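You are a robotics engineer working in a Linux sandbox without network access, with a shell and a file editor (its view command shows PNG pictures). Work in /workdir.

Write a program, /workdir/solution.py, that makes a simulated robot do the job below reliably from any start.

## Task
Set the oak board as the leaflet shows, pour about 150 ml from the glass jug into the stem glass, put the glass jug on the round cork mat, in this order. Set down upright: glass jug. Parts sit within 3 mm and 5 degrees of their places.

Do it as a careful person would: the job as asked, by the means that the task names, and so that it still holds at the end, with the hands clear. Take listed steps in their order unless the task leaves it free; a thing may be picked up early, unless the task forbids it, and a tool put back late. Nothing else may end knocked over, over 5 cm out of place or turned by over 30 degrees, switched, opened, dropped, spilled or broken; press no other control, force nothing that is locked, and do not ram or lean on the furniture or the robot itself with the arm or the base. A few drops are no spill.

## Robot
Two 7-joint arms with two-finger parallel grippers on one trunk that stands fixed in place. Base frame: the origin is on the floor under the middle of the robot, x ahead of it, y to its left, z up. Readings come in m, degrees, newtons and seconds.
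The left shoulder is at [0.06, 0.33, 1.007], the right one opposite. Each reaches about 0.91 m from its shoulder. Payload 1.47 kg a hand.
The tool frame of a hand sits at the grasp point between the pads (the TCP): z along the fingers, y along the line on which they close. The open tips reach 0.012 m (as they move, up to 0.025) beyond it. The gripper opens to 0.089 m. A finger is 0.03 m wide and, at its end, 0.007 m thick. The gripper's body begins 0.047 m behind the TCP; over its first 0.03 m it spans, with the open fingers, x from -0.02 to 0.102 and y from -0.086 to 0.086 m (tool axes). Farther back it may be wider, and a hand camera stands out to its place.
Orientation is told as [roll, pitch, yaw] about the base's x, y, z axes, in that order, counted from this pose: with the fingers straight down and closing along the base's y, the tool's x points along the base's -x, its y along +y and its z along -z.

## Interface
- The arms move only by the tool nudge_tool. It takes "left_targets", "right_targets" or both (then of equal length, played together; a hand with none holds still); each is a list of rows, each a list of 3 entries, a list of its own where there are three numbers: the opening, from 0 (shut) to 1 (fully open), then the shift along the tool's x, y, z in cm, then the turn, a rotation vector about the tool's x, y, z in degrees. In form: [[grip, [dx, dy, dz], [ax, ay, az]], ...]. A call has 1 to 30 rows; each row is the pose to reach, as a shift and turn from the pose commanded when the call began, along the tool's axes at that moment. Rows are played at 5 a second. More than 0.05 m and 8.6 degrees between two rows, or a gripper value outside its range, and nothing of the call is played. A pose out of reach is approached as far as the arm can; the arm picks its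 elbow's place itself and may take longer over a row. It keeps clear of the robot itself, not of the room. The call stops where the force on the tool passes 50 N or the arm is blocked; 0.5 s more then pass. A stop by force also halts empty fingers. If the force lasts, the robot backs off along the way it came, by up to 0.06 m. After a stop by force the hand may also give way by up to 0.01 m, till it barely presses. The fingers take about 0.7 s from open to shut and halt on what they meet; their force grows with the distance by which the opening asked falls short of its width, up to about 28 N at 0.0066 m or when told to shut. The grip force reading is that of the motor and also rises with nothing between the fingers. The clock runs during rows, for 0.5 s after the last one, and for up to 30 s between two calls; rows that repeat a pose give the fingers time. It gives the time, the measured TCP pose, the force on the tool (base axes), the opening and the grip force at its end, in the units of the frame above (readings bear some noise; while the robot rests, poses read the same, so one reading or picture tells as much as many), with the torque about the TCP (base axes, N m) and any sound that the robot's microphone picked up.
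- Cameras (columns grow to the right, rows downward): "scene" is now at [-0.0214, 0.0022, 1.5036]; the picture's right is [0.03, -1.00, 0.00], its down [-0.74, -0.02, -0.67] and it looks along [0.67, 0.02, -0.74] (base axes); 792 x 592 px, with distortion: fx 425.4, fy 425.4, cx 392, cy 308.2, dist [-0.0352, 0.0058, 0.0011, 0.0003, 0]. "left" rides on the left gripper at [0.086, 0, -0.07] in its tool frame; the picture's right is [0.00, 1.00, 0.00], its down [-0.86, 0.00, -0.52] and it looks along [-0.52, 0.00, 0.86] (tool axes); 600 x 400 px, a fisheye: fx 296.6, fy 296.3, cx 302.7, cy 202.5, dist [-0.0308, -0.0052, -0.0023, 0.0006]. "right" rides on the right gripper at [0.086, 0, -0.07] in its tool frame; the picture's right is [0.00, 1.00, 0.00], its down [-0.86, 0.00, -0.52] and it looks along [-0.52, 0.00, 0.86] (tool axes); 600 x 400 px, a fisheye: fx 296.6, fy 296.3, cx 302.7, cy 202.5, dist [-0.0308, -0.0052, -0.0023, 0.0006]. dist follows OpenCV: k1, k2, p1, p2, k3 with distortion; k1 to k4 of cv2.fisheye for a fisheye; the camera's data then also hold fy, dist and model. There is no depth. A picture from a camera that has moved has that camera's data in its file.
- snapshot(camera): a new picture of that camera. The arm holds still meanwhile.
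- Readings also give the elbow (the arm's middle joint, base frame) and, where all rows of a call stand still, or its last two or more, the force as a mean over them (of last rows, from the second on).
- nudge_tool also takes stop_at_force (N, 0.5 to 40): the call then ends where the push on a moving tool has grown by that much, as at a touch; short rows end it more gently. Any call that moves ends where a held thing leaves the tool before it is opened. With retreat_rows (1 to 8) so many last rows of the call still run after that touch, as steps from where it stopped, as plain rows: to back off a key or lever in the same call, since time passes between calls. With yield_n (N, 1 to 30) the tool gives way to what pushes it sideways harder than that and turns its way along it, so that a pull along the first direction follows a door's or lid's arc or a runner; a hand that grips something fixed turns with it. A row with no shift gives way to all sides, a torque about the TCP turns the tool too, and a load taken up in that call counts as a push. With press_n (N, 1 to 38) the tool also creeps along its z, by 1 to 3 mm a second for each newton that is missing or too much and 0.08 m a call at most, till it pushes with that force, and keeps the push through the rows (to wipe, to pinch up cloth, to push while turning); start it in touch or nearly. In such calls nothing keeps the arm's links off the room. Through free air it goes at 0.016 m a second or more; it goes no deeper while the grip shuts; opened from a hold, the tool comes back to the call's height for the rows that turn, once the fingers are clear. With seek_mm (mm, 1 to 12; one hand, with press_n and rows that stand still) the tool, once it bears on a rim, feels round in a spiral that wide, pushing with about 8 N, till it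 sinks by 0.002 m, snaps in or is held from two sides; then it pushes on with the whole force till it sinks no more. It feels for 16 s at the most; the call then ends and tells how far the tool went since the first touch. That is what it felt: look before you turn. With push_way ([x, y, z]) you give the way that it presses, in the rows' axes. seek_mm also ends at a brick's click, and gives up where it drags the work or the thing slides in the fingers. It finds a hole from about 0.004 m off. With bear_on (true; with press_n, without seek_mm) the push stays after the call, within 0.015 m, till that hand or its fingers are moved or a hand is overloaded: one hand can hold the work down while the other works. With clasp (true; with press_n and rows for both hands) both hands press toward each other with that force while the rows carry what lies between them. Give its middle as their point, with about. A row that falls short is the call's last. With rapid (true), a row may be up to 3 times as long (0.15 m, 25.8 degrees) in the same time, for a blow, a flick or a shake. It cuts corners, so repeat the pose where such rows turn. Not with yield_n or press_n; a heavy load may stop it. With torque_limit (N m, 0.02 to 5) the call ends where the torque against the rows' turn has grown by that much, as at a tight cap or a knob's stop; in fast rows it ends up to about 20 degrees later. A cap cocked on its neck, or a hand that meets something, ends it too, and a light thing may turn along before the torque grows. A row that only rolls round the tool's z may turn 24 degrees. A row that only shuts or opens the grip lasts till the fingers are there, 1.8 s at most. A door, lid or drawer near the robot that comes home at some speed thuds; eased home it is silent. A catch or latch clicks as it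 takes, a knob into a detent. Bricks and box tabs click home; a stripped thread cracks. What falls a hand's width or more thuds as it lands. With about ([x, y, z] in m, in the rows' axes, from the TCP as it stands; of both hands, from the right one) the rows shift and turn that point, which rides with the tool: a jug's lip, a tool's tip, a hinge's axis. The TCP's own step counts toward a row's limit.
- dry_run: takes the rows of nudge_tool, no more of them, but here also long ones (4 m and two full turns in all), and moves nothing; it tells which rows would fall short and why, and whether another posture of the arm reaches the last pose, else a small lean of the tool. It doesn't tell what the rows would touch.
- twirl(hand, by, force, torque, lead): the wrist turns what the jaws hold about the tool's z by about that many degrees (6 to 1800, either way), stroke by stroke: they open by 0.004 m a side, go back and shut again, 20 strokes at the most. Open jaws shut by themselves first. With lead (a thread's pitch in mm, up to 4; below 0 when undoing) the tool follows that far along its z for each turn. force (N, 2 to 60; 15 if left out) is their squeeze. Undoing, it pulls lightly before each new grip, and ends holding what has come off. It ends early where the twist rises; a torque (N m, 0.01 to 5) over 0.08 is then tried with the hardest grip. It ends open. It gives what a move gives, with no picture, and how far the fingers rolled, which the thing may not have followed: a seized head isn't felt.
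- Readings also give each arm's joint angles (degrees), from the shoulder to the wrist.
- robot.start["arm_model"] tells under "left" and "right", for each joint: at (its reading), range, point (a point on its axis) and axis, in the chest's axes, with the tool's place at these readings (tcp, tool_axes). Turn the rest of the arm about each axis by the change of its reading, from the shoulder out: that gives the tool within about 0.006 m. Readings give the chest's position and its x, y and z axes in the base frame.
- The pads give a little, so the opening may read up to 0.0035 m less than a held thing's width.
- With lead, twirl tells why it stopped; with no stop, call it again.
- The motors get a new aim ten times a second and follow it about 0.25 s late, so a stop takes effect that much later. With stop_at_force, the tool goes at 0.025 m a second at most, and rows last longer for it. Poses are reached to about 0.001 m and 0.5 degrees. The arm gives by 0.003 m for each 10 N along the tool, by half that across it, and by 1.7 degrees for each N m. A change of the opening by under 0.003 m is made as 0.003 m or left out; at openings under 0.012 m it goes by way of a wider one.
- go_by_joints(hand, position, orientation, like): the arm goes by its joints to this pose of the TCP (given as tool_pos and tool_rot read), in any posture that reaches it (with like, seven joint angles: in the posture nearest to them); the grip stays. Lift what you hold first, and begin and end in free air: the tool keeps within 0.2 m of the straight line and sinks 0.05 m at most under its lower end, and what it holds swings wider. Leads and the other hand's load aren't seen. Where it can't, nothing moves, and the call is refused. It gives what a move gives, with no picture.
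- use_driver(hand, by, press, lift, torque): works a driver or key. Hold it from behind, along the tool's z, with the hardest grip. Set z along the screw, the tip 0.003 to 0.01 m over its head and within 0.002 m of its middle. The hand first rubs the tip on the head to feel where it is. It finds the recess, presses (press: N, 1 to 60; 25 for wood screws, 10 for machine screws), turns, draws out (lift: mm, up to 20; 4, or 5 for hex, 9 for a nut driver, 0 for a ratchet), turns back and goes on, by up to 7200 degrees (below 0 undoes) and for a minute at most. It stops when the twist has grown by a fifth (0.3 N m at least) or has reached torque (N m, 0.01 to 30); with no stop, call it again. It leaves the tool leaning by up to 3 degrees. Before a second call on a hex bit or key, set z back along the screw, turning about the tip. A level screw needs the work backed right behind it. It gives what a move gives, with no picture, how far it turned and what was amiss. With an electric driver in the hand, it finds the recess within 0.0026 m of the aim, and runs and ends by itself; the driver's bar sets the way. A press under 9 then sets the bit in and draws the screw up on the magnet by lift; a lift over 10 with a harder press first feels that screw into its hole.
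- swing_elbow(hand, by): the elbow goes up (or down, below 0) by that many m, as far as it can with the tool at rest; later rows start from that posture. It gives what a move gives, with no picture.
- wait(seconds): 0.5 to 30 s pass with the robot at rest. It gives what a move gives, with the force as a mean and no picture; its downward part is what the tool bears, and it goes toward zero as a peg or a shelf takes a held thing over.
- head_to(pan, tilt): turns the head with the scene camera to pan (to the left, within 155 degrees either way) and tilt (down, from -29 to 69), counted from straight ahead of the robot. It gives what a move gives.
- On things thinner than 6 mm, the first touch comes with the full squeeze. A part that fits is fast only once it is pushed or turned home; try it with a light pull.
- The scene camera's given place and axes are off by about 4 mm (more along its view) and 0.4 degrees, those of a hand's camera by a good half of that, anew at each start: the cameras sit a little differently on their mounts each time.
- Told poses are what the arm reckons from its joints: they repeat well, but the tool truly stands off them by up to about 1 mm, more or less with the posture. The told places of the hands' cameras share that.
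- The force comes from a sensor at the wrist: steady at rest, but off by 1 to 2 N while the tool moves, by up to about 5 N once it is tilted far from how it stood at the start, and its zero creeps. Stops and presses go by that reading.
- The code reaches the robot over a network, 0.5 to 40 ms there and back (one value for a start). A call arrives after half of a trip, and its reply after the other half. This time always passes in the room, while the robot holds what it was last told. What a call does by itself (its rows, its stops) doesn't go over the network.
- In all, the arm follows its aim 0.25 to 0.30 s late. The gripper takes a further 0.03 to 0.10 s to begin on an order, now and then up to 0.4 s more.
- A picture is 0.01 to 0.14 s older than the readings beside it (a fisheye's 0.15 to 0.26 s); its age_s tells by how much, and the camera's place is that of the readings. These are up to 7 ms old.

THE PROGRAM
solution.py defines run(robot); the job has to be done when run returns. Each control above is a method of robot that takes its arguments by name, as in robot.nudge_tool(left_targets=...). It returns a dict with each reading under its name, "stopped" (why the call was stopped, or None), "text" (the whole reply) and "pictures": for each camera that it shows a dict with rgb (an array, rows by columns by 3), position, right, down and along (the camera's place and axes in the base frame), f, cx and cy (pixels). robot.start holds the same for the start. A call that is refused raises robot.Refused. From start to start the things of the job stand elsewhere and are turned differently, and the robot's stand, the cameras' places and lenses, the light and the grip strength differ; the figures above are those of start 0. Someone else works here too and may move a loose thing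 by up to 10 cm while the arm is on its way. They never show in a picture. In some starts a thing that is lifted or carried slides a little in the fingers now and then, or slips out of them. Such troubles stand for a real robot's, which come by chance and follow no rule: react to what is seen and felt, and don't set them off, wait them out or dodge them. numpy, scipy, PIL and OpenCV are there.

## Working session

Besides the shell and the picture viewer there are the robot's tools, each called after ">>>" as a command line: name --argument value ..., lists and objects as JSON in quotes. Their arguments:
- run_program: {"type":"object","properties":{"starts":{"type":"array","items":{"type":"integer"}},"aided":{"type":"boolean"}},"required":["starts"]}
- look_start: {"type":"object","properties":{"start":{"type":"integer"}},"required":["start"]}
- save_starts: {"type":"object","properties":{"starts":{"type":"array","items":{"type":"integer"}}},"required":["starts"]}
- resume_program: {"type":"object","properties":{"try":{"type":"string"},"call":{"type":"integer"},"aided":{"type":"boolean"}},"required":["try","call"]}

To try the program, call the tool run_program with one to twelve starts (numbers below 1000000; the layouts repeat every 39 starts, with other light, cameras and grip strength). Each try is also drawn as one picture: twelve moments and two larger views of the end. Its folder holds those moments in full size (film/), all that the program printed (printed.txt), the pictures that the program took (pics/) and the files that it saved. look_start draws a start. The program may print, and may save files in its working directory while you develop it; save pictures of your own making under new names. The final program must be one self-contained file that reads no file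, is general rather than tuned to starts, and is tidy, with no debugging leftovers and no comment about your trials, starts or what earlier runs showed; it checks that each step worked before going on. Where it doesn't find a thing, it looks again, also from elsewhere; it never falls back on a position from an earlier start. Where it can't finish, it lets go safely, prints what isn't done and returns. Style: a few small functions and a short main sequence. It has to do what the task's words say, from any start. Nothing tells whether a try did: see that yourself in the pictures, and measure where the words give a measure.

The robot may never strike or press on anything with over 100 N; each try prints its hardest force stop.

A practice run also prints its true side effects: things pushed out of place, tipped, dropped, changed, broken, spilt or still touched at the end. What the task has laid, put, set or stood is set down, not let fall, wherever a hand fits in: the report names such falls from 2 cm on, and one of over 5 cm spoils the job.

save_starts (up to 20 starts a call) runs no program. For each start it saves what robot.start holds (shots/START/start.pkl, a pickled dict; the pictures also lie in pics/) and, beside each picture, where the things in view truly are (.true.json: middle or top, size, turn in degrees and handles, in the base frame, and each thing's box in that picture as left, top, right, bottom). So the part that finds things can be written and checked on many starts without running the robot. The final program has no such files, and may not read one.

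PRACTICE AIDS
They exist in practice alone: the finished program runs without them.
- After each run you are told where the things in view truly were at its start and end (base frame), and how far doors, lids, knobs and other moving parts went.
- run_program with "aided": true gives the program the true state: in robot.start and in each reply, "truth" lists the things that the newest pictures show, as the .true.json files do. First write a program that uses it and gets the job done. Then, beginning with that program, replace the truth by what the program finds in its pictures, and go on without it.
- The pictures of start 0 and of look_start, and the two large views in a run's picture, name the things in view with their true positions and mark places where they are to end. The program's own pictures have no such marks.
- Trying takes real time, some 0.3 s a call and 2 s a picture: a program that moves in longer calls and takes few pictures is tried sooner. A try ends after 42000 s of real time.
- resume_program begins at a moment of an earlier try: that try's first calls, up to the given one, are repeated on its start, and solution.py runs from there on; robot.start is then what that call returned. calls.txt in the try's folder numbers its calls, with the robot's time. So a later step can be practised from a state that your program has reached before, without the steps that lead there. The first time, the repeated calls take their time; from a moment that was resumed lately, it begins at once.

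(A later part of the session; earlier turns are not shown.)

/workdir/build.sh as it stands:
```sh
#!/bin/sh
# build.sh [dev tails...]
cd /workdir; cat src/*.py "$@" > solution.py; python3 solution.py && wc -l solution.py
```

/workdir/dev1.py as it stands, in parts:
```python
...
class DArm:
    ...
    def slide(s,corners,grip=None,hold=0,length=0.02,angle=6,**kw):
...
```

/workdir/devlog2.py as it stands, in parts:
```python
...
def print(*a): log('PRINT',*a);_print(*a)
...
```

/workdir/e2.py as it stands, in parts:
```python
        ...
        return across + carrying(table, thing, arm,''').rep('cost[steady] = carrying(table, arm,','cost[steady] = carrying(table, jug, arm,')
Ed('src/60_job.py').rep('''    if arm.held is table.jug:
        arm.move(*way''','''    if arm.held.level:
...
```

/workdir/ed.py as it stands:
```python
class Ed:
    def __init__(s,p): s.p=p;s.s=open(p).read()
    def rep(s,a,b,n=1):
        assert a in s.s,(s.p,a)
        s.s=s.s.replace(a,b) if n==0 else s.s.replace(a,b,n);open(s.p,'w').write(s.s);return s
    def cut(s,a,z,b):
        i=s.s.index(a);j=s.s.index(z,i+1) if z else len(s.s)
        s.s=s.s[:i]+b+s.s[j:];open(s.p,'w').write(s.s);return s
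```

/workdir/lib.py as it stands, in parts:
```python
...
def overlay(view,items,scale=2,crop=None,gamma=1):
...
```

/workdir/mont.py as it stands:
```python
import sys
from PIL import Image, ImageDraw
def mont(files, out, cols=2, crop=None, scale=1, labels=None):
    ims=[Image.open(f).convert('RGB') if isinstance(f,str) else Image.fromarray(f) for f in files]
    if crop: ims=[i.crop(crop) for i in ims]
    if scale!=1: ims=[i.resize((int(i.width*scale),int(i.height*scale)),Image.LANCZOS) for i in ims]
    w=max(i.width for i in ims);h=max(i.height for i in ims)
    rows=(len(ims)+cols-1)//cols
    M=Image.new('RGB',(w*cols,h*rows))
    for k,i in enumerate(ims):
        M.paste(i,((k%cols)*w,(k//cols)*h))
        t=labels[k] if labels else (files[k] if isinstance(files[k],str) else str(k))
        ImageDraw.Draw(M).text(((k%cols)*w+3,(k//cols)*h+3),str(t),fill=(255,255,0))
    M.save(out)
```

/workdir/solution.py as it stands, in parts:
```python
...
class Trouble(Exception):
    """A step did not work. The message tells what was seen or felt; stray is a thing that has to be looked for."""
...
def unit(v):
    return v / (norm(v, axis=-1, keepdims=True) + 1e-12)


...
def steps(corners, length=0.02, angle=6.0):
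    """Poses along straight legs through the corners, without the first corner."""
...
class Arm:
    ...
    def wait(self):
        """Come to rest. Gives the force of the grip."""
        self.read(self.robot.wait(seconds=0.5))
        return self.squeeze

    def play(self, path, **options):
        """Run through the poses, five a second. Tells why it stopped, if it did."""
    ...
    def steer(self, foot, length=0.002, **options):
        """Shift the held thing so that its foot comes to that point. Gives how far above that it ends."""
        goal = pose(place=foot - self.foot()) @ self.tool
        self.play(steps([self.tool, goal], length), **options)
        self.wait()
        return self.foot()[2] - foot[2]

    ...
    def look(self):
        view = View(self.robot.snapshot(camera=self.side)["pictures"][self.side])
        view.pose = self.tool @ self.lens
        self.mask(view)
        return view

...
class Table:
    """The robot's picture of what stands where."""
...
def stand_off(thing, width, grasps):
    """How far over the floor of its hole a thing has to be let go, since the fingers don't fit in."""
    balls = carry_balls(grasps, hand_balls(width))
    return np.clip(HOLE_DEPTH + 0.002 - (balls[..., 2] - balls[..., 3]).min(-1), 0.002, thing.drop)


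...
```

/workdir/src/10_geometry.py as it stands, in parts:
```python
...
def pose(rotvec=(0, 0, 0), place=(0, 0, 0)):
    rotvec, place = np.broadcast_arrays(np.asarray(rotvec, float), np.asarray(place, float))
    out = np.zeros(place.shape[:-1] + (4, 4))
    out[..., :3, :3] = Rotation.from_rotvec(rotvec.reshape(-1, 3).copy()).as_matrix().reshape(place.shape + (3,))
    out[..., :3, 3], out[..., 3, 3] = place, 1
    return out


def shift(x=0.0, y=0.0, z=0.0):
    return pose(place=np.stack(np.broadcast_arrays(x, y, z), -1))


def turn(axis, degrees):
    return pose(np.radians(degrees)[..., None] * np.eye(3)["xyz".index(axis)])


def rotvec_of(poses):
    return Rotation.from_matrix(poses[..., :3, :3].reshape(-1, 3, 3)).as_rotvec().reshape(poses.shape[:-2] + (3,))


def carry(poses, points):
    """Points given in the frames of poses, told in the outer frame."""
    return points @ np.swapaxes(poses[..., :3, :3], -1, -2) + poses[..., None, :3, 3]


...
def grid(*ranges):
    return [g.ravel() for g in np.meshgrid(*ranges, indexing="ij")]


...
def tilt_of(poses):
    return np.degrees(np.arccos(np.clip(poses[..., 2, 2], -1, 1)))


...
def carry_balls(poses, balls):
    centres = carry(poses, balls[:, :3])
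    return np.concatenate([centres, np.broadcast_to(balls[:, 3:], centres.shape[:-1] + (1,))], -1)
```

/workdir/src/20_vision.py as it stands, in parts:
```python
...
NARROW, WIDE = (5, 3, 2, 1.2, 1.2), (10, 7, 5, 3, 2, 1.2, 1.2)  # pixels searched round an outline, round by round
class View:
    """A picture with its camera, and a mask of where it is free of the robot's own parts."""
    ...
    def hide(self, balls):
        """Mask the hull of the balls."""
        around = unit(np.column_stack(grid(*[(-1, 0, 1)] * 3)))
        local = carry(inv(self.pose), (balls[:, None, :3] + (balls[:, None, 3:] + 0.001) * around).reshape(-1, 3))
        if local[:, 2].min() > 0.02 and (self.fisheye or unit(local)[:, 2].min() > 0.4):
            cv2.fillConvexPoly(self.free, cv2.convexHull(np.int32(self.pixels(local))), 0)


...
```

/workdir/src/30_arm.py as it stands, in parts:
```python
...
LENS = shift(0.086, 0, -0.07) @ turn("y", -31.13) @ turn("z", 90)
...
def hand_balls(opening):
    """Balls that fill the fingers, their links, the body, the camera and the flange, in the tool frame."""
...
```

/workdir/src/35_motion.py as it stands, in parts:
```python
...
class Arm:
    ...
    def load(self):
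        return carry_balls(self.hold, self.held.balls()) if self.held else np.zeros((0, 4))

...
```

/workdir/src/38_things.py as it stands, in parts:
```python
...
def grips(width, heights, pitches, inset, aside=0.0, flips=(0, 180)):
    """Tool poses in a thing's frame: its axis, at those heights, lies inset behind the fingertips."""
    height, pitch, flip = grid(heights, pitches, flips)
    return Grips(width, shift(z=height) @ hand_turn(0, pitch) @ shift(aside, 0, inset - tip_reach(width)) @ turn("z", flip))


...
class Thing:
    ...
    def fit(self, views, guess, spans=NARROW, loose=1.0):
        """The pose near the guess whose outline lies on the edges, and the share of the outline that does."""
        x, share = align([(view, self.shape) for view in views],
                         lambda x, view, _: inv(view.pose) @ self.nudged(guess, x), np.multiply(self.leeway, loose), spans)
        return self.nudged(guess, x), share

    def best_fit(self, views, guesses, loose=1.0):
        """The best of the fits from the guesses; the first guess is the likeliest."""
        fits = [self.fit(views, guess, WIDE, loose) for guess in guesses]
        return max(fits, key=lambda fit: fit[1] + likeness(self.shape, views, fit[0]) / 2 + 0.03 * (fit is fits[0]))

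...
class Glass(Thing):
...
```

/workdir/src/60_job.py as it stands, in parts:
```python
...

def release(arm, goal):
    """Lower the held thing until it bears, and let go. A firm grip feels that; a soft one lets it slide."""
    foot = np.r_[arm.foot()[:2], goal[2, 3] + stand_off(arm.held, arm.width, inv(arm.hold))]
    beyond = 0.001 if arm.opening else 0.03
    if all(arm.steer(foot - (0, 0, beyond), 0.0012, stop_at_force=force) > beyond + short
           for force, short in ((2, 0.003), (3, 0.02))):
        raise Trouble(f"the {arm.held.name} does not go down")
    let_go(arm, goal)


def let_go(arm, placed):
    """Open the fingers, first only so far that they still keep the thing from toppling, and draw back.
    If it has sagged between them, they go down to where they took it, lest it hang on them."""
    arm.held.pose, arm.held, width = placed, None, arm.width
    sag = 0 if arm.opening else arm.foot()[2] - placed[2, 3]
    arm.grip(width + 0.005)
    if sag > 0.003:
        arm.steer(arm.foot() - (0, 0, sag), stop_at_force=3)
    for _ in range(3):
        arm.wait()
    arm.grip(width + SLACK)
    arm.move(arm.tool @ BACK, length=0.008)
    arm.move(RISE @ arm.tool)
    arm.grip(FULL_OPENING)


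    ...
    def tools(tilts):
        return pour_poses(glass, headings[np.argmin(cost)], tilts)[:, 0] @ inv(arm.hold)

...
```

View /workdir/v/a.png

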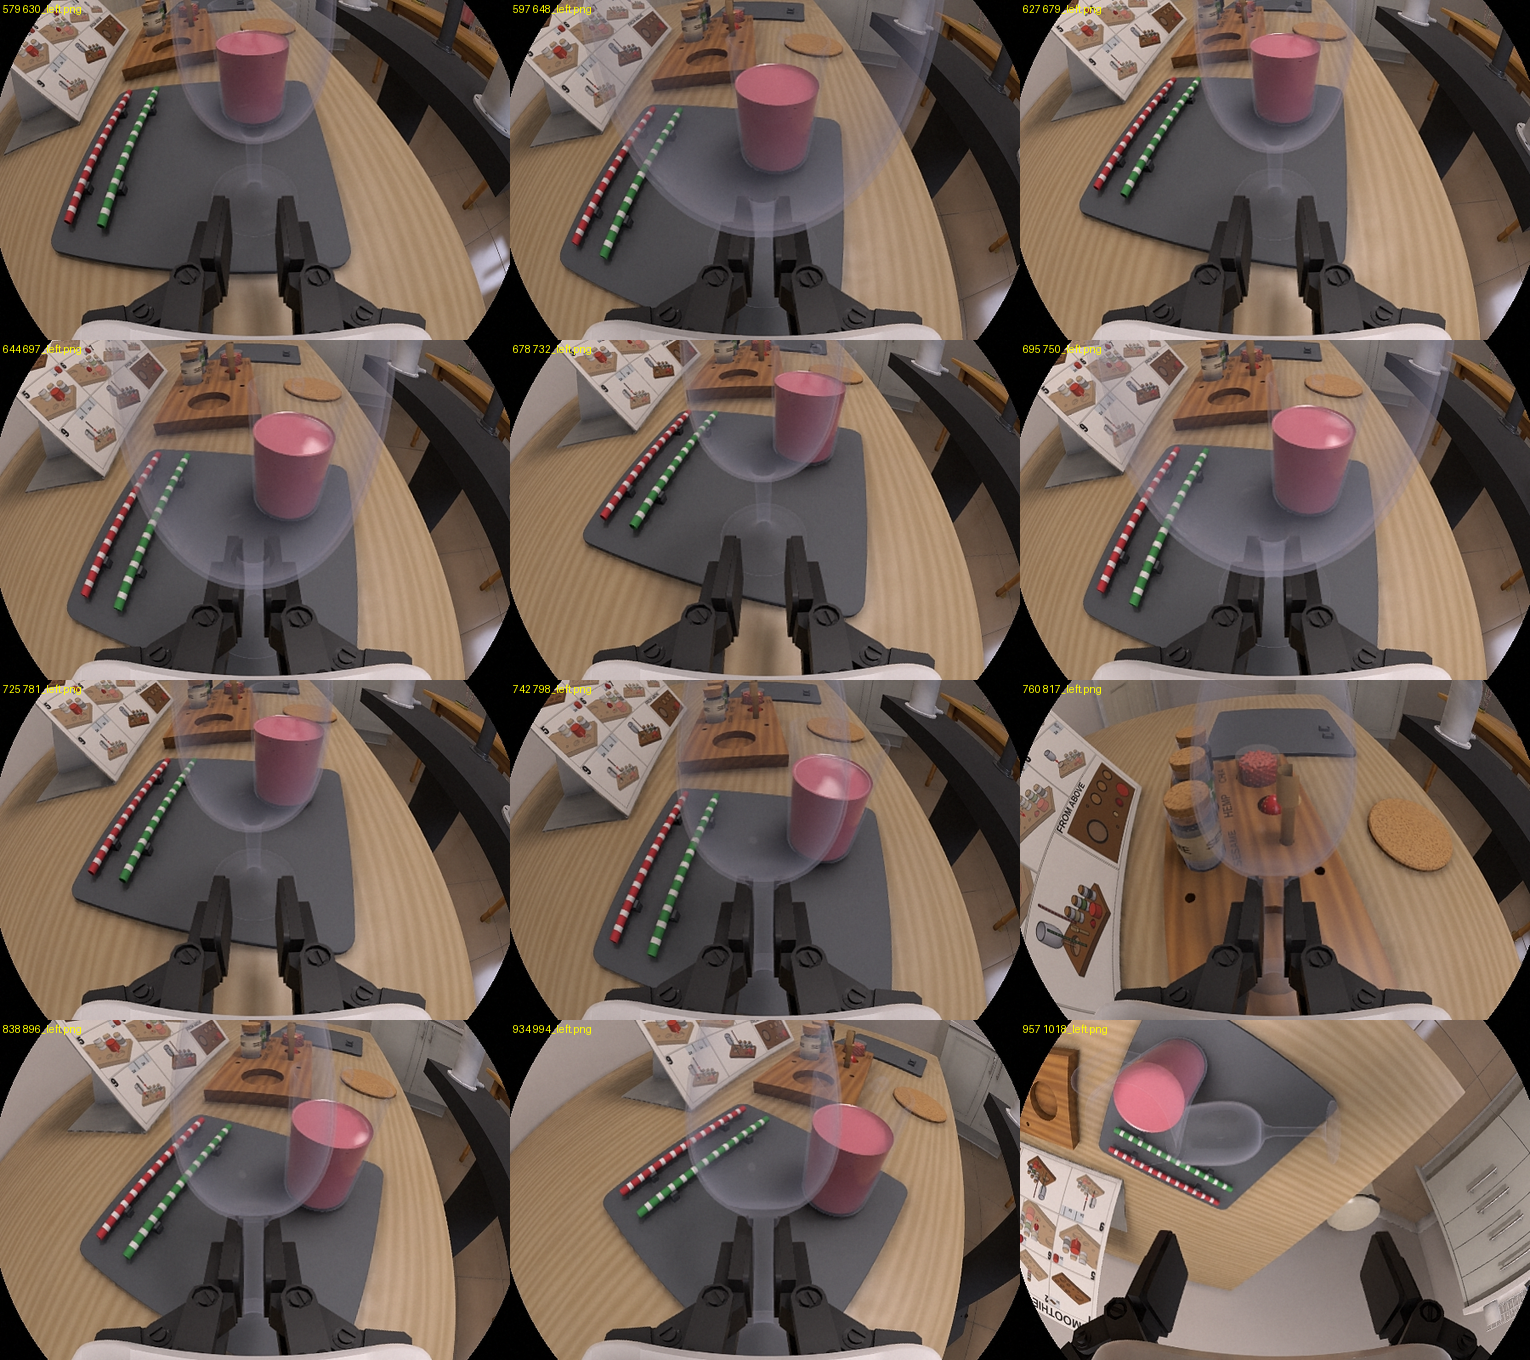

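```bash
cd /workdir; cat lib.py; cat src/22_shapes.py | sed -n 1,125p | grep -n "def \|class "; cat j382.py | head -30; ls shots | tr '\n' ' '; time ONLY=glass timeout 500 python3 t.py 34 22 32 36
```

```text
import glob,pickle,sys,os,time
from scipy.optimize import least_squares
for _f in sorted(glob.glob('/workdir/src/*.py')): exec(compile(open(_f).read(),_f,'exec'))
from mont import mont
np.set_printoptions(precision=3,suppress=True,linewidth=200)
def overlay(view,items,scale=2,crop=None,gamma=1):
    im=cv2.resize(np.clip(view.rgb,0,255),None,fx=scale,fy=scale,interpolation=cv2.INTER_CUBIC)
    im=(255*(np.clip(im,0,255)/255.)**gamma).astype(np.uint8);allp=[]
    for shape,T in items:
        pts,px,n,c=trace(view,shape,inv(view.pose)@T)
        for p,m in zip((px+0.5)*scale-0.5,n):
            cv2.line(im,tuple((p*16).astype(int)),tuple(((p+m*2.5)*16).astype(int)),(0,255,255),1,cv2.LINE_AA,4)
        allp.append(px)
    if crop:
        c=np.concatenate(allp);c=((c.min(0)+c.max(0))/2*scale).astype(int) if len(c) else np.array([300,200])*scale
        im=np.pad(im,((crop,crop),(crop,crop),(0,0)));im=im[c[1]:c[1]+2*crop,c[0]:c[0]+2*crop]
    return im
def thaw(d):
    v=View.__new__(View);v.__dict__.update(d);v.rgb=np.float32(v.rgb);v.free=np.float32(v.free);v.soft=np.log(cv2.GaussianBlur(v.rgb,(0,0),1.2)+20);return v
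def survey(s):
    D,T=pickle.load(open(sorted(glob.glob(f'/workdir/runs/*_start{s}/survey.pkl'))[-1],'rb'))
    return [thaw(d) for d in D],T
import json
class Run:
    def __init__(s,pat):
        s.dir=sorted(glob.glob(f'/workdir/runs/{pat}'))[-1];L=pickle.load(open(s.dir+'/log.pkl','rb'));s.fits=L['fits'];s.L=L
        s.V={v[0]:v for v in L['views'] if v and v[1]>=0}
        s.pics=[f for f in sorted(glob.glob(s.dir+'/pics/*.png'),key=lambda f:int(f.split('/')[-1].split('_')[0])) if '/000_' not in f[len(s.dir):]]
    def view(s,n):
        _,k,P,free,truth=s.V[n];p=json.load(open(s.pics[k][:-3]+'json'));p['rgb']=cv2.imread(s.pics[k])[:,:,::-1];p.setdefault('model','')
        v=View(p);v.pose=P;v.free=np.float32(np.unpackbits(free)[:v.free.size].reshape(v.free.shape));v.truth=truth;v.n=n;return v
    def sets(s,name):
        return [(n,nm,P,[s.view(v[0]) for v in vs]) for n,nm,P,vs in s.fits if name in nm]
def plot(x,ys,lo=None,hi=None,size=(380,180)):
    im=np.full((size[1],size[0],3),255,np.uint8);ys=np.array(ys);lo=ys.min() if lo is None else lo;hi=ys.max() if hi is None else hi
    X=lambda v:(np.asarray(v)-np.min(x))/np.ptp(x)*(size[0]-1);Y=lambda v:(hi-np.asarray(v))/(hi-lo)*(size[1]-1)
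    cv2.line(im,(int(X(0)),0),(int(X(0)),size[1]),(200,200,200));cv2.line(im,(0,int(Y(0))),(size[0],int(Y(0))),(200,200,200));cv2.rectangle(im,(0,0),(size[0]-1,size[1]-1),(0,0,0))
    for y,c in zip(ys,[(0,0,255),(255,0,0),(0,160,0),(200,0,200),(0,0,0)]): cv2.polylines(im,[np.int32(np.c_[X(x),Y(y)])],False,c,1,cv2.LINE_AA)
    cv2.putText(im,'%.2f..%.2f'%(lo,hi),(size[0]-100,12),0,.4,(0,0,0));return im
S8=(41,47,55,70,50,71,40,100)
def tr(v,key): return [x for x in v.truth if key in x['name']][0]
def table_of(R,upto='jug'):
    """a Table (no robot) with the flats as the run found them, and the survey views"""
    t=Table.__new__(Table);A=Arm
    class N:
        def __init__(s,r,side): s.side=side;s.held=None;s.outward=1 if side=='left' else -1
    globals()['Arm']=N;Table.__init__(t,None);globals()['Arm']=A
    for th in t.flats+[t.leaflet]:
        f=[f for f in R.fits if f[1]==th.name]
        if f: th.pose=f[0][2]
    V=[R.view(n) for n in sorted(R.V)[:7]];t.board.pose=t.board.fit(V[1:],t.board.pose,WIDE)[0]
    return t,V
def raw_poses(R):
    """camera poses before any anchoring"""
    J={}
    for n,v in R.V.items():
        p=json.load(open(R.pics[v[1]][:-3]+'json'));J[n]=(R.pics[v[1]].split('_')[-1],pose(Rotation.from_matrix(np.column_stack([p['right'],p['down'],p['along']])).as_rotvec(),p['position']))
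    out={}
    for cam in ('left.png','right.png'):
        ns=[n for n in J if J[n][0]==cam];A=np.array([J[n][1] for n in ns]);B=np.array([R.V[n][2] for n in ns])
        f=lambda x:pose(place=x[6:])@A@pose(x[3:6],x[:3])
        x=least_squares(lambda x:np.c_[(f(x)-B)[:,:3,3],.2*rotvec_of(inv(B)@f(x))].ravel(),np.zeros(9),loss='cauchy',f_scale=.0003).x
        out.update({n:(b if norm((a-b)[:3,3])<.0003 else a) for n,a,b in zip(ns,f(x),B)})
    return out
10:def circle(radius, z=0.0, centre=(0, 0)):
17:def line(a, b, count=8):
22:def polyline(corners, step):
26:def oblong(frame, width, depth):
31:def mixed(parts, count):
37:class Drawing:
40:    def __init__(self, strokes, faint=0.08):
47:    def facing(self, poses, eye):
50:    def outline(self, eye):
54:class Plank(Drawing):
57:    def __init__(self, edge, strokes):
61:    def outline(self, eye):
71:class Lathe:
75:    def __init__(self, bands, faint=0.08, step=0.002):
93:    def facing(self, poses, eye):
98:    def outline(self, eye):
117:class Lump(Lathe):
120:    def outline(self, eye):
from lib import *
from pc import P
j=Jar('chia jar');ims=[];lab=[]
def view(n):
    p=json.load(open(P[n][:-3]+'json'));p['rgb']=cv2.imread(P[n])[:,:,::-1];return View(p)
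for n in map(int,sys.argv[2:]):
    v=view(n);T=v.pose@inv(LENS)
    G=[pose(place=T[:3,3])@shift(z=-d)@pose(T[:3,1]*np.radians(a)) for d in np.arange(.05,.11,.006) for a in (-8,0,8)]
    Q,sh=j.best_fit([v],G);c=carry(inv(T),carry(Q,np.array([(0,0,.0845),(0,0,0)])))*1000
    print(n,'tool z %.3f tilt %.0f'%(T[2,3],180-tilt_of(T)),'top',c[0].round(),'foot',c[1].round(),'foot z %.3f tilt %.0f share %.2f'%(Q[2,3],tilt_of(Q),sh))
    ims.append(overlay(v,[(j.shape,Q)],2,150));lab.append(str(n))
mont(ims,'v/a.png',5,labels=lab)
0 1 10 11 12 13 14 15 16 17 18 19 2 20 21 22 23 24 25 26 27 28 29 3 30 31 32 33 34 35 36 37 38 382 39 4 490 5 6 7 8 9 34 [210s 27p cpu 42] gla(52):l1.3 gla:r1.7 
22 [206s 27p cpu 55] gla(51):l2.9* gla:l2.9 
32 [204s 27p cpu 61] gla(52):l1.4 gla:r1.3 
36 [139s 20p cpu 11] gla:l3.1 
real	1m44.152s
user	2m46.681s
sys	0m1.616s
```

```bash
cd /workdir && cat src/20_vision.py; cat runs/074_start502/pics/798_left.json | head -c 700
```

```text
# ---------------------------------------------------------------- seeing

NARROW, WIDE = (5, 3, 2, 1.2, 1.2), (10, 7, 5, 3, 2, 1.2, 1.2)  # pixels searched round an outline, round by round


class View:
    """A picture with its camera, and a mask of where it is free of the robot's own parts."""

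    def __init__(self, picture):
        axes = np.column_stack([picture["right"], picture["down"], picture["along"]])
        self.pose = pose(Rotation.from_matrix(axes).as_rotvec(), picture["position"])
        self.focal, self.centre = np.array([picture["f"], picture["fy"]]), np.array([picture["cx"], picture["cy"]])
        self.bend, self.fisheye = picture["dist"], picture["model"] == "fisheye"
        self.rgb = cv2.GaussianBlur(picture["rgb"].astype(np.float32), (0, 0), 0.6)
        self.soft = np.log(cv2.GaussianBlur(self.rgb, (0, 0), 1.2) + 20)
        self.free = cv2.erode(np.float32(cv2.blur(self.rgb, (5, 5)).max(-1) > 6), np.ones((9, 9)))
        self.free[-32:], self.hole = 0, None

    def pixels(self, local):
        """Pixels of points given in the camera's frame."""
        x, y, z = np.moveaxis(local, -1, 0)
        k = self.bend
        if self.fisheye:
            radius = np.hypot(x, y) + 1e-12
            angle = np.minimum(np.arctan2(radius, z), 1.5)
            scale = angle * np.polyval([k[3], k[2], k[1], k[0], 1], angle ** 2) / radius
            return np.stack([x * scale, y * scale], -1) * self.focal + self.centre
        x, y = x / np.maximum(z, 0.02), y / np.maximum(z, 0.02)
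        square = x * x + y * y
        scale = np.polyval([k[4], k[1], k[0], 1], square) + 2 * k[2] * y + 2 * k[3] * x
        return np.stack([x * scale + k[3] * square, y * scale + k[2] * square], -1) * self.focal + self.centre

    def project(self, points):
        return self.pixels((points - self.pose[:3, 3]) @ self.pose[:3, :3])

    def shows(self, points):
        """Whether points are in free sight; with a hole (middle of its rim, radius), those under it only through it."""
        seen = sample(self.free, self.project(points)) > 0.99
        if self.hole:
            (middle, radius), sight = self.hole, self.pose[:3, 3] - points
            depth = middle[2] - points[..., 2]
            crossing = points + sight * (depth / sight[..., 2])[..., None]
            seen &= (depth < 0) | (norm(crossing - middle, axis=-1) < radius - 0.001)
        return seen

    def hide(self, balls):
        """Mask the hull of the balls."""
        around = unit(np.column_stack(grid(*[(-1, 0, 1)] * 3)))
        local = carry(inv(self.pose), (balls[:, None, :3] + (balls[:, None, 3:] + 0.001) * around).reshape(-1, 3))
        if local[:, 2].min() > 0.02 and (self.fisheye or unit(local)[:, 2].min() > 0.4):
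            cv2.fillConvexPoly(self.free, cv2.convexHull(np.int32(self.pixels(local))), 0)


def sample(image, pixels):
    flat = pixels.reshape(-1, 2).astype(np.float32)
    padded = np.resize(flat, (len(flat) // 1024 + 1, 1024, 2))
    values = cv2.remap(image, padded, None, cv2.INTER_LINEAR).reshape((-1,) + image.shape[2:])
    return values[:len(flat)].reshape(pixels.shape[:-1] + image.shape[2:])


def edge_strength(view, pixels, normals, contrasts, offsets):
    """How strong an edge of the expected contrast (zero: any) is at offsets along each normal."""
    along = normals[..., ::-1] * (1, -1)
    spots = pixels[..., None, :] + offsets[:, None] * normals[..., None, :]
    inner, outer = (sum(sample(view.rgb, spots + (side * normals + t * along)[..., None, :]) for t in (-1.2, 0, 1.2))
                    for side in (-0.8, 0.8))
    step = 2 * (inner - outer) / (inner + outer + 120)
    signed = np.maximum(0, np.sum(step * unit(contrasts)[..., None, :], -1))
    sharp = np.where(contrasts.any(-1)[..., None], signed, norm(step, axis=-1))
    return sharp * (inner + outer + 120).mean(-1) / (inner + outer + 120).mean((-1, -2))[..., None]


def trace(view, shape, placed):
    """A shape's outline, placed in the camera's frame: points, pixels, outward normals and contrasts."""
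    points, tangents, contrasts = shape.outline(inv(placed)[:3, 3])
    pixels = view.pixels(carry(placed, points))
    normals = unit(view.pixels(carry(placed, points + 1e-4 * tangents)) - pixels)[:, ::-1] * (-1, 1)
    seen = view.shows(carry(view.pose @ placed, points))
    return points[seen], pixels[seen], normals[seen], contrasts[seen]


def align(sights, place, spread, spans=NARROW):
    """Fit parameters so that shapes lie on the edges in their views.

    sights are pairs of a view and a shape, place(x, view, shape) gives a shape's pose in the camera's
    frame, spread tells how far each parameter may be off. Gives x and the share of outline that was found.
    """
    spread = np.asarray(spread, float)
    x, share = np.zeros(len(spread)), 0.0
    for span in spans:
        offsets = np.arange(-2 * span, 2 * span + 0.01, 0.1 if span < 2 else 0.5)
        rows, misses, weights = [], [], []
        for view, shape in sights:
            points, pixels, normals, contrasts = trace(view, shape, place(x * spread, view, shape))
            strength = edge_strength(view, pixels, normals, contrasts, offsets)
            peak = (strength >= np.roll(strength, 1, 1)) & (strength > np.roll(strength, -1, 1))
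            peak[:, [0, -1]] = False
            worth = peak * strength ** 2 / (strength ** 2 + shape.faint ** 2)
            best = np.argmax(worth * strength ** 0.5 * np.exp(-0.5 * (offsets / span) ** 2), 1)
            moved = np.array([place((x + 0.01 * e) * spread, view, shape) for e in np.eye(len(x))])
            rows.append(100 * np.sum((view.pixels(carry(moved, points)) - pixels) * normals, -1).T)
            misses.append(offsets[best])
            weights.append(worth[np.arange(len(best)), best])
        rows, misses, weights = map(np.concatenate, (rows, misses, weights))
        step = np.zeros(len(x))
        for slack in (span, span / 2, span / 3, span / 3):
            trust = weights / (1 + ((misses - rows @ step) / slack) ** 2) ** 2
            step = np.linalg.solve(rows.T * trust @ rows + np.eye(len(x)), rows.T * trust @ misses - x)
        x = x + step
        share = np.sum(weights * (np.abs(misses - rows @ step) < 0.9)) / (len(weights) + 5)
    return x * spread, share


def nudge_of(x):
    """The small motion with shift x[:3] and turn x[3:] (degrees)."""
    return pose(np.radians(x[..., 3:6]), x[..., :3])


def likeness(shape, views, poses, count=None):
    """For each pose, how well the colours inside the shape stand out from those beside it (at most 1)."""
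    inside, outside, contrasts = (part[:count] for part in shape.probes)
    total, seen = 0.0, 0.5
    for view in views:
        faced = shape.facing(poses, view.pose[:3, 3])
        a, b = (view.project(carry(faced, points)) for points in (inside, outside))
        free = sample(view.free, a) * sample(view.free, b) > 0.99
        if view.hole:
            free &= view.shows(carry(faced, inside))
        step = np.sum((sample(view.soft, a) - sample(view.soft, b)) * contrasts, -1)
        total, seen = total + np.mean(free * np.clip(step, -1, 1), -1), seen + free.mean(-1)
    return total / seen


def sharpness(shape, views, placed):
    """How much edge lies right under the outline of a shape."""
    strength = np.concatenate([edge_strength(view, *trace(view, shape, inv(view.pose) @ placed)[1:], np.zeros(1))
                               for view in views])
    return np.sum(strength / (strength + shape.faint)) / (len(strength) + 5)
{"position": [0.6013, 0.4734, 0.9417], "right": [-1.0, -0.0033, -0.002], "down": [-0.0013, 0.7822, -0.623], "along": [0.0036, -0.623, -0.7822], "f": 296.6, "cx": 302.7, "cy": 202.5, "fy": 296.3, "dist": [-0.0308, -0.0052, -0.0023, 0.0006], "model": "fisheye", "age_s": 0.211}
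```

```bash
cd /workdir && cat > g502.py <<'EOF'
from lib import *
g=Glass('glass')
def pics(d): return dict(zip([int(l.split()[0]) for l in open(d+'/calls.txt') if 'snapshot' in l],sorted([f for f in glob.glob(d+'/pics/*.png') if '/000_' not in f],key=lambda f:int(f.split('/')[-1].split('_')[0]))))
def view(f):
    p=json.load(open(f[:-3]+'json'));p['rgb']=cv2.imread(f)[:,:,::-1];v=View(p);T=v.pose@inv(LENS)
    balls=carry_balls(T,hand_balls(.009))
    for part in np.split(balls,[12,14,17,29,31,*range(34,len(balls))]): v.hide(part)
    return v,T
def measure(v,T,sags=(0,-.012,-.024),swings=np.arange(-30,31,6)):
    pitch=np.degrees(np.arcsin(-T[2,2]));hold=inv(grips(0.01,(0.039,),(pitch,),0.008,0,0).tools[0])
    sag,swing=grid(sags,swings);G=[T@hold,*(shift(z=sag)@T@turn('y',swing)@hold)]
    p0,s0=g.fit([v],G[0],WIDE);Q,sh=g.best_fit([v],G)
    m=inv(T)@Q@inv(hold);return Q,sh,s0,np.degrees(rotvec_of(m)),1000*m[:3,3],pitch,1000*carry(inv(Q),T[None,:3,3])[0]
if __name__=='__main__':
    P=pics('runs/074_start502');ims=[];lab=[]
    for n in map(int,sys.argv[1:]):
        v,T=view(P[n]);t0=time.time();Q,sh,s0,r,t,pitch,tcp=measure(v,T)
        print(n,'pitch %.0f share %.2f (as gripped %.2f) tilt %.0f'%(pitch,sh,s0,tilt_of(Q)),r.round(),t.round(),'tcp in glass',tcp.round(),'%.1fs'%(time.time()-t0))
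        ims.append(overlay(v,[(g.shape,Q)],1));lab.append(str(n))
    mont(ims,'v/a.png',3,scale=.85,labels=lab)
EOF
python3 g502.py 591 597 638 644 689 695 736 739 742 754 760 832 838 853 928 934; python3 g502.py 597 695 736 760 838 934 >/dev/null
```

```text
591 pitch 20 share 0.53 (as gripped 0.32) tilt 12 [ 1. 11.  3.] [-21.   0.   4.] tcp in glass [-9.  1. 65.] 0.4s
597 pitch 20 share 0.66 (as gripped 0.66) tilt 0 [0. 0. 0.] [ 4. -2.  0.] tcp in glass [-17.  -2.  41.] 0.4s
638 pitch 19 share 0.55 (as gripped 0.25) tilt 5 [ 0. -5.  0.] [-13.  -1.   6.] tcp in glass [-18.  -1.  58.] 0.4s
644 pitch 20 share 0.66 (as gripped 0.30) tilt 7 [-0. -7. -0.] [-9. -1.  1.] tcp in glass [-15.  -1.  54.] 0.4s
689 pitch 20 share 0.41 (as gripped 0.41) tilt 21 [ 1. 21.  1.] [-25.  -1.   6.] tcp in glass [-4. -1. 68.] 0.4s
695 pitch 20 share 0.51 (as gripped 0.43) tilt 11 [ 0. 11.  0.] [-11.  -0.   4.] tcp in glass [-13.  -0.  56.] 0.4s
736 pitch 20 share 0.74 (as gripped 0.23) tilt 35 [ -0. -35.  -0.] [-4. -2. -3.] tcp in glass [-13.  -2.  49.] 0.4s
739 pitch 20 share 0.78 (as gripped 0.22) tilt 34 [ -0. -34.  -0.] [-4. -2. -4.] tcp in glass [-13.  -2.  49.] 0.4s
742 pitch 20 share 0.78 (as gripped 0.27) tilt 35 [ -0. -35.  -0.] [-4. -2. -3.] tcp in glass [-13.  -2.  49.] 0.4s
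754 pitch 20 share 0.69 (as gripped 0.21) tilt 38 [ -0. -38.  -0.] [-3. -1. -3.] tcp in glass [-14.  -1.  48.] 0.4s
760 pitch 20 share 0.76 (as gripped 0.23) tilt 38 [  0. -38.  -0.] [-3. -1. -3.] tcp in glass [-14.  -1.  48.] 0.4s
832 pitch 20 share 0.62 (as gripped 0.21) tilt 38 [ -0. -38.  -0.] [-2. -2. -2.] tcp in glass [-14.  -2.  48.] 0.4s
838 pitch 20 share 0.70 (as gripped 0.21) tilt 36 [ -0. -36.  -0.] [-4. -2. -1.] tcp in glass [-17.  -2.  49.] 0.4s
853 pitch 20 share 0.63 (as gripped 0.15) tilt 40 [ -0. -40.  -0.] [-2. -1. -3.] tcp in glass [-14.  -1.  48.] 0.4s
928 pitch 20 share 0.46 (as gripped 0.23) tilt 33 [ -0. -33.  -1.] [-8. -1.  8.] tcp in glass [-26.  -1.  51.] 0.4s
934 pitch 20 share 0.61 (as gripped 0.17) tilt 39 [ -0. -39.  -1.] [-5. -1.  2.] tcp in glass [-20.  -1.  49.] 0.4s
```

View /workdir/v/a.png

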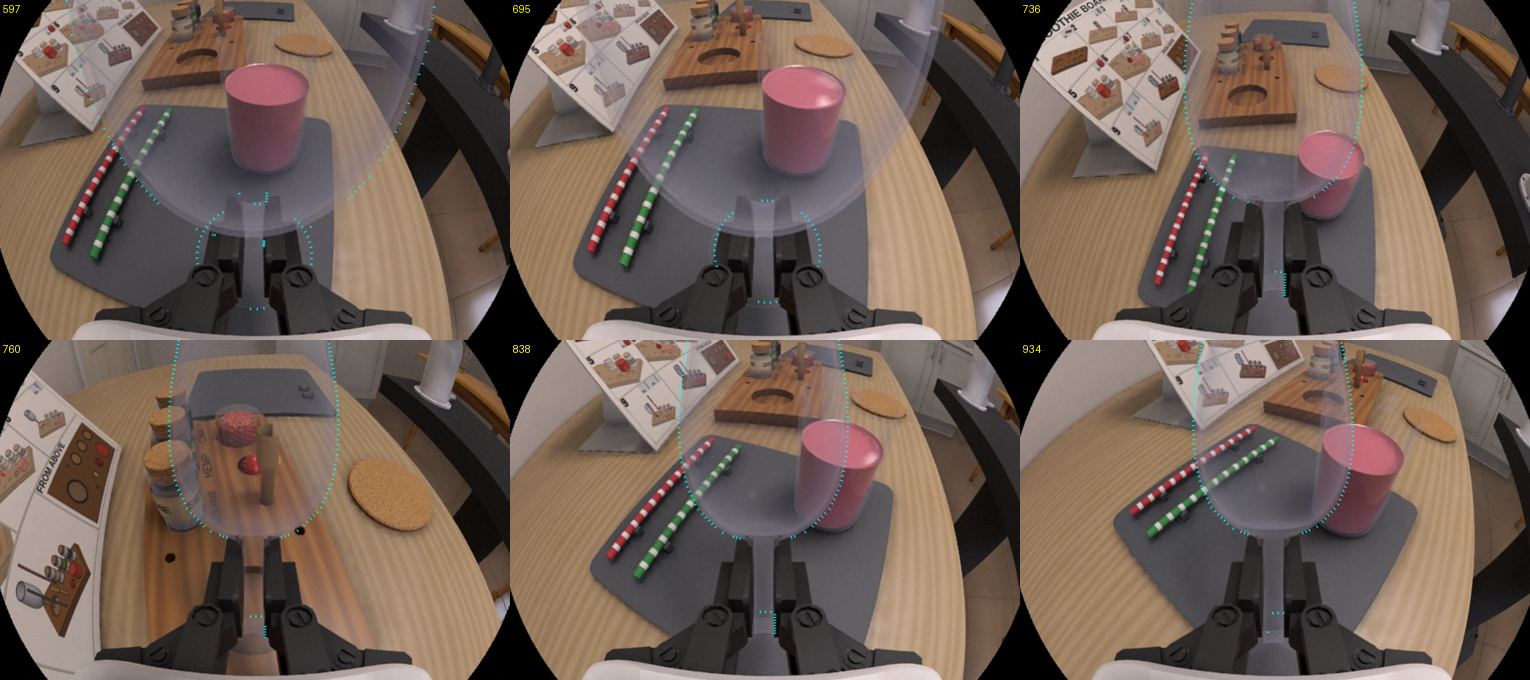

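```bash
cd /workdir && cp -r src src_bak13 && python3 - <<'EOF'
from ed import Ed
e=Ed('src/60_job.py')
e.cut('def release(arm, goal):','def let_go(','''def draw_upright(arm):
    """A glass that has swung forward on its stem bears on the edge of its foot: draw it back over that edge."""
    for _ in range(4):
        sag, swing = grid((0, -0.012, -0.024), np.arange(0, -49, -6))
        seen, share = arm.held.best_fit([arm.look()], shift(z=sag) @ arm.tool @ turn("y", swing) @ arm.hold)
        ahead = unit(arm.tool[:3, 2] * (1, 1, 0))
        lean = np.arctan2(seen[:3, 2] @ ahead, seen[2, 2])
        if share < 0.45 or lean < np.radians(14):
            return
        drawn = pose(place=-ahead * (0.035 * (1 - np.cos(lean)) + 0.045 * np.sin(lean))) @ arm.tool
        arm.play(steps([arm.tool, drawn], 0.0015), press_n=8, push_way=list(-arm.tool[2, :3]))
        arm.wait()
    raise Trouble("the glass does not come upright")


def release(arm, goal):
    """Lower the held thing until it bears, and let go. A firm grip feels that; a soft one lets it slide."""
    foot = np.r_[arm.foot()[:2], goal[2, 3] + stand_off(arm.held, arm.width, inv(arm.hold))]
    beyond = 0.001 if arm.opening else 0.03
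    early = all(arm.steer(foot - (0, 0, beyond), 0.0012, stop_at_force=force) > beyond + short
                for force, short in ((2, 0.003), (3, 0.005)))
    if early and isinstance(arm.held, Glass) and arm.width < 0.02:
        draw_upright(arm)
        goal = shift(*(arm.foot() - foot)[:2]) @ goal
    if arm.foot()[2] > foot[2] + 0.02:
        raise Trouble(f"the {arm.held.name} does not go down")
    let_go(arm, goal)


''')
EOF
cat > probe_u.py <<'EOF'


# ---- dev: the swung glass
import pickle
np.set_printoptions(precision=3, suppress=True, linewidth=200)
def run(robot):
    first = pickle.load(open('/workdir/shots/34/start.pkl', 'rb'))
    class R:
        start, Refused = first, robot.Refused
        def __getattr__(s, n): return getattr(robot, n)
        def snapshot(s, **k):
            r = robot.snapshot(**k)
            if LOUD: print('  truth', [(x['centre'], x['tilt']) for x in r['truth'] if 'stem' in x['name']], r['left_tool_pos'], r['left_force'])
            return r
    LOUD = True
    table = Table(R())
    for arm in table.arms: arm.wait()
    arm, g = table.arms[0], table.glass
    pitch = np.degrees(np.arcsin(-arm.tool[2, 2]))
    arm.held, arm.opening, arm.gripped, arm.hold = g, 0, arm.width, inv(grips(0.01, (0.036,), (pitch,), 0.008, 0, 0).tools[0])
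    print('foot', arm.foot(), 'pitch', pitch, 'width', arm.width)
    bf = g.best_fit
    def bf2(*a, **k):
        s, sh = bf(*a, **k); print('  fit tilt %.0f share %.2f' % (tilt_of(s), sh)); return s, sh
    g.best_fit = bf2
    try: release(arm, shift(*arm.foot()[:2], 0.748))
    except Trouble as e: print(e); return
    print('let go at', g.pose[:3, 3]); arm.look()
EOF
./build.sh probe_u.py; sed -n 740,750p runs/074_start502/calls.txt
```

```text
1736 solution.py
740 1191.1 s nudge_tool
741 1192.1 s wait
742 1192.2 s snapshot
743 1193.3 s nudge_tool
744 1194.4 s wait
745 1198.5 s nudge_tool
746 1199.5 s wait
747 1200.8 s nudge_tool
748 1201.8 s wait
749 1205.2 s nudge_tool
750 1211.8 s nudge_tool
```

>>> resume_program --try "074_start502" --call 744 --aided true

```text
start 502: the program crashed; ended at 1204 s after 7 calls; force stops 0; side effects: serve glass is still touched; picture: runs/075_start502/film.png
truly, at the start (base frame, m): oak board middle [0.664, 0.004, 0.752], turned -86.0 degrees; stem glass middle [0.567, 0.418, 0.833], turned 81.0 degrees; jar of sesame seeds middle [0.687, -0.407, 0.79], turned -42.0 degrees; jar of hemp seeds middle [0.471, -0.38, 0.79], turned 115.0 degrees; jar of chia seeds middle [0.641, -0.232, 0.79], turned -100.0 degrees; covered dish of goji berries middle [0.562, -0.313, 0.77], turned -101.0 degrees; garnish strawberry middle [0.535, -0.174, 0.757], turned 142.0 degrees; wooden seed scoop middle [0.492, -0.274, 0.762], turned 82.0 degrees; red paper straw middle [0.716, 0.333, 0.759], turned 171.0 degrees; green paper straw middle [0.677, 0.34, 0.759], turned 171.0 degrees; glass jug middle [0.546, 0.285, 0.808], turned 171.0 degrees; round cork mat top [0.465, -0.003, 0.748], turned -88.0 degrees
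truly, at the end (base frame, m): oak board middle [0.664, 0.004, 0.752], turned -86.0 degrees; stem glass middle [0.604, 0.407, 0.837], turned 81.0 degrees; jar of sesame seeds middle [0.703, 0.007, 0.792], turned 6.0 degrees; jar of hemp seeds middle [0.709, -0.055, 0.792], turned 30.0 degrees; jar of chia seeds middle [0.712, -0.117, 0.792], turned -125.0 degrees; covered dish of goji berries middle [0.637, -0.111, 0.772], turned 126.0 degrees; garnish strawberry middle [0.629, -0.048, 0.763], turned 126.0 degrees; wooden seed scoop middle [0.626, 0.005, 0.796], turned -86.0 degrees; red paper straw middle [0.716, 0.333, 0.759], turned 171.0 degrees; green paper straw middle [0.677, 0.34, 0.759], turned 171.0 degrees; glass jug middle [0.546, 0.285, 0.808], turned 171.0 degrees; round cork mat top [0.465, -0.003, 0.748], turned -88.0 degrees; dark grey board middle [0.617, 0.349, 0.749], turned 81.0 degrees; dark grey board middle [0.577, -0.313, 0.749], turned -97.0 degrees
foot [0.603 0.422 0.794] pitch 19.999491804567015 width 0.0099
Traceback (most recent call last):
  File "solution.py", line 1734, in run
    try: release(arm, shift(*arm.foot()[:2], 0.748))
         ~~~~~~~^^^^^^^^^^^^^^^^^^^^^^^^^^^^^^^^^^^^
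  File "solution.py", line 1492, in release
    draw_upright(arm)
    ~~~~~~~~~~~~^^^^^
  File "solution.py", line 1474, in draw_upright
    seen, share = arm.held.best_fit([arm.look()], shift(z=sag) @ arm.tool @ turn("y", swing) @ arm.hold)
                                     ~~~~~~~~^^
  File "solution.py", line 686, in look
    view = View(self.robot.snapshot(camera=self.side)["pictures"][self.side])
                ~~~~~~~~~~~~~~~~~~~^^^^^^^^^^^^^^^^^^
  File "solution.py", line 1721, in snapshot
    if LOUD: print('  truth', [(x['centre'], x['tilt']) for x in r['truth'] if 'stem' in x['name']], r['left_tool_pos'], r['left_force'])
                                                                                                     ~^^^^^^^^^^^^^^^^^
KeyError: 'left_tool_pos'
```

```bash
cd /workdir && ls -la solution.py final_074.py probe_u.py && cat probe_u.py && diff -r src src_bak13; wc -l final_074.py
```

```text
-rw-r--r-- 1 agent agent 87683 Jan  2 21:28 final_074.py
-rw-r--r-- 1 agent agent  1205 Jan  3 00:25 probe_u.py
-rw-r--r-- 1 agent agent 89869 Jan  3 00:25 solution.py


# ---- dev: the swung glass
import pickle
np.set_printoptions(precision=3, suppress=True, linewidth=200)
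def run(robot):
    first = pickle.load(open('/workdir/shots/34/start.pkl', 'rb'))
    class R:
        start, Refused = first, robot.Refused
        def __getattr__(s, n): return getattr(robot, n)
        def snapshot(s, **k):
            r = robot.snapshot(**k)
            if LOUD: print('  truth', [(x['centre'], x['tilt']) for x in r['truth'] if 'stem' in x['name']], r['left_tool_pos'], r['left_force'])
            return r
    LOUD = True
    table = Table(R())
    for arm in table.arms: arm.wait()
    arm, g = table.arms[0], table.glass
    pitch = np.degrees(np.arcsin(-arm.tool[2, 2]))
    arm.held, arm.opening, arm.gripped, arm.hold = g, 0, arm.width, inv(grips(0.01, (0.036,), (pitch,), 0.008, 0, 0).tools[0])
    print('foot', arm.foot(), 'pitch', pitch, 'width', arm.width)
    bf = g.best_fit
    def bf2(*a, **k):
        s, sh = bf(*a, **k); print('  fit tilt %.0f share %.2f' % (tilt_of(s), sh)); return s, sh
    g.best_fit = bf2
    try: release(arm, shift(*arm.foot()[:2], 0.748))
    except Trouble as e: print(e); return
    print('let go at', g.pose[:3, 3]); arm.look()
diff -r src/60_job.py src_bak13/60_job.py
93,107d92
< def draw_upright(arm):
<     """A glass that has swung forward on its stem bears on the edge of its foot: draw it back over that edge."""
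<     for _ in range(4):
<         sag, swing = grid((0, -0.012, -0.024), np.arange(0, -49, -6))
<         seen, share = arm.held.best_fit([arm.look()], shift(z=sag) @ arm.tool @ turn("y", swing) @ arm.hold)
<         ahead = unit(arm.tool[:3, 2] * (1, 1, 0))
<         lean = np.arctan2(seen[:3, 2] @ ahead, seen[2, 2])
<         if share < 0.45 or lean < np.radians(14):
<             return
<         drawn = pose(place=-ahead * (0.035 * (1 - np.cos(lean)) + 0.045 * np.sin(lean))) @ arm.tool
<         arm.play(steps([arm.tool, drawn], 0.0015), press_n=8, push_way=list(-arm.tool[2, :3]))
<         arm.wait()
<     raise Trouble("the glass does not come upright")
< 
< 
112,117c97,98
<     early = all(arm.steer(foot - (0, 0, beyond), 0.0012, stop_at_force=force) > beyond + short
<                 for force, short in ((2, 0.003), (3, 0.005)))
<     if early and isinstance(arm.held, Glass) and arm.width < 0.02:
<         draw_upright(arm)
<         goal = shift(*(arm.foot() - foot)[:2]) @ goal
<     if arm.foot()[2] > foot[2] + 0.02:
---
>     if all(arm.steer(foot - (0, 0, beyond), 0.0012, stop_at_force=force) > beyond + short
>            for force, short in ((2, 0.003), (3, 0.02))):
1689 final_074.py
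```

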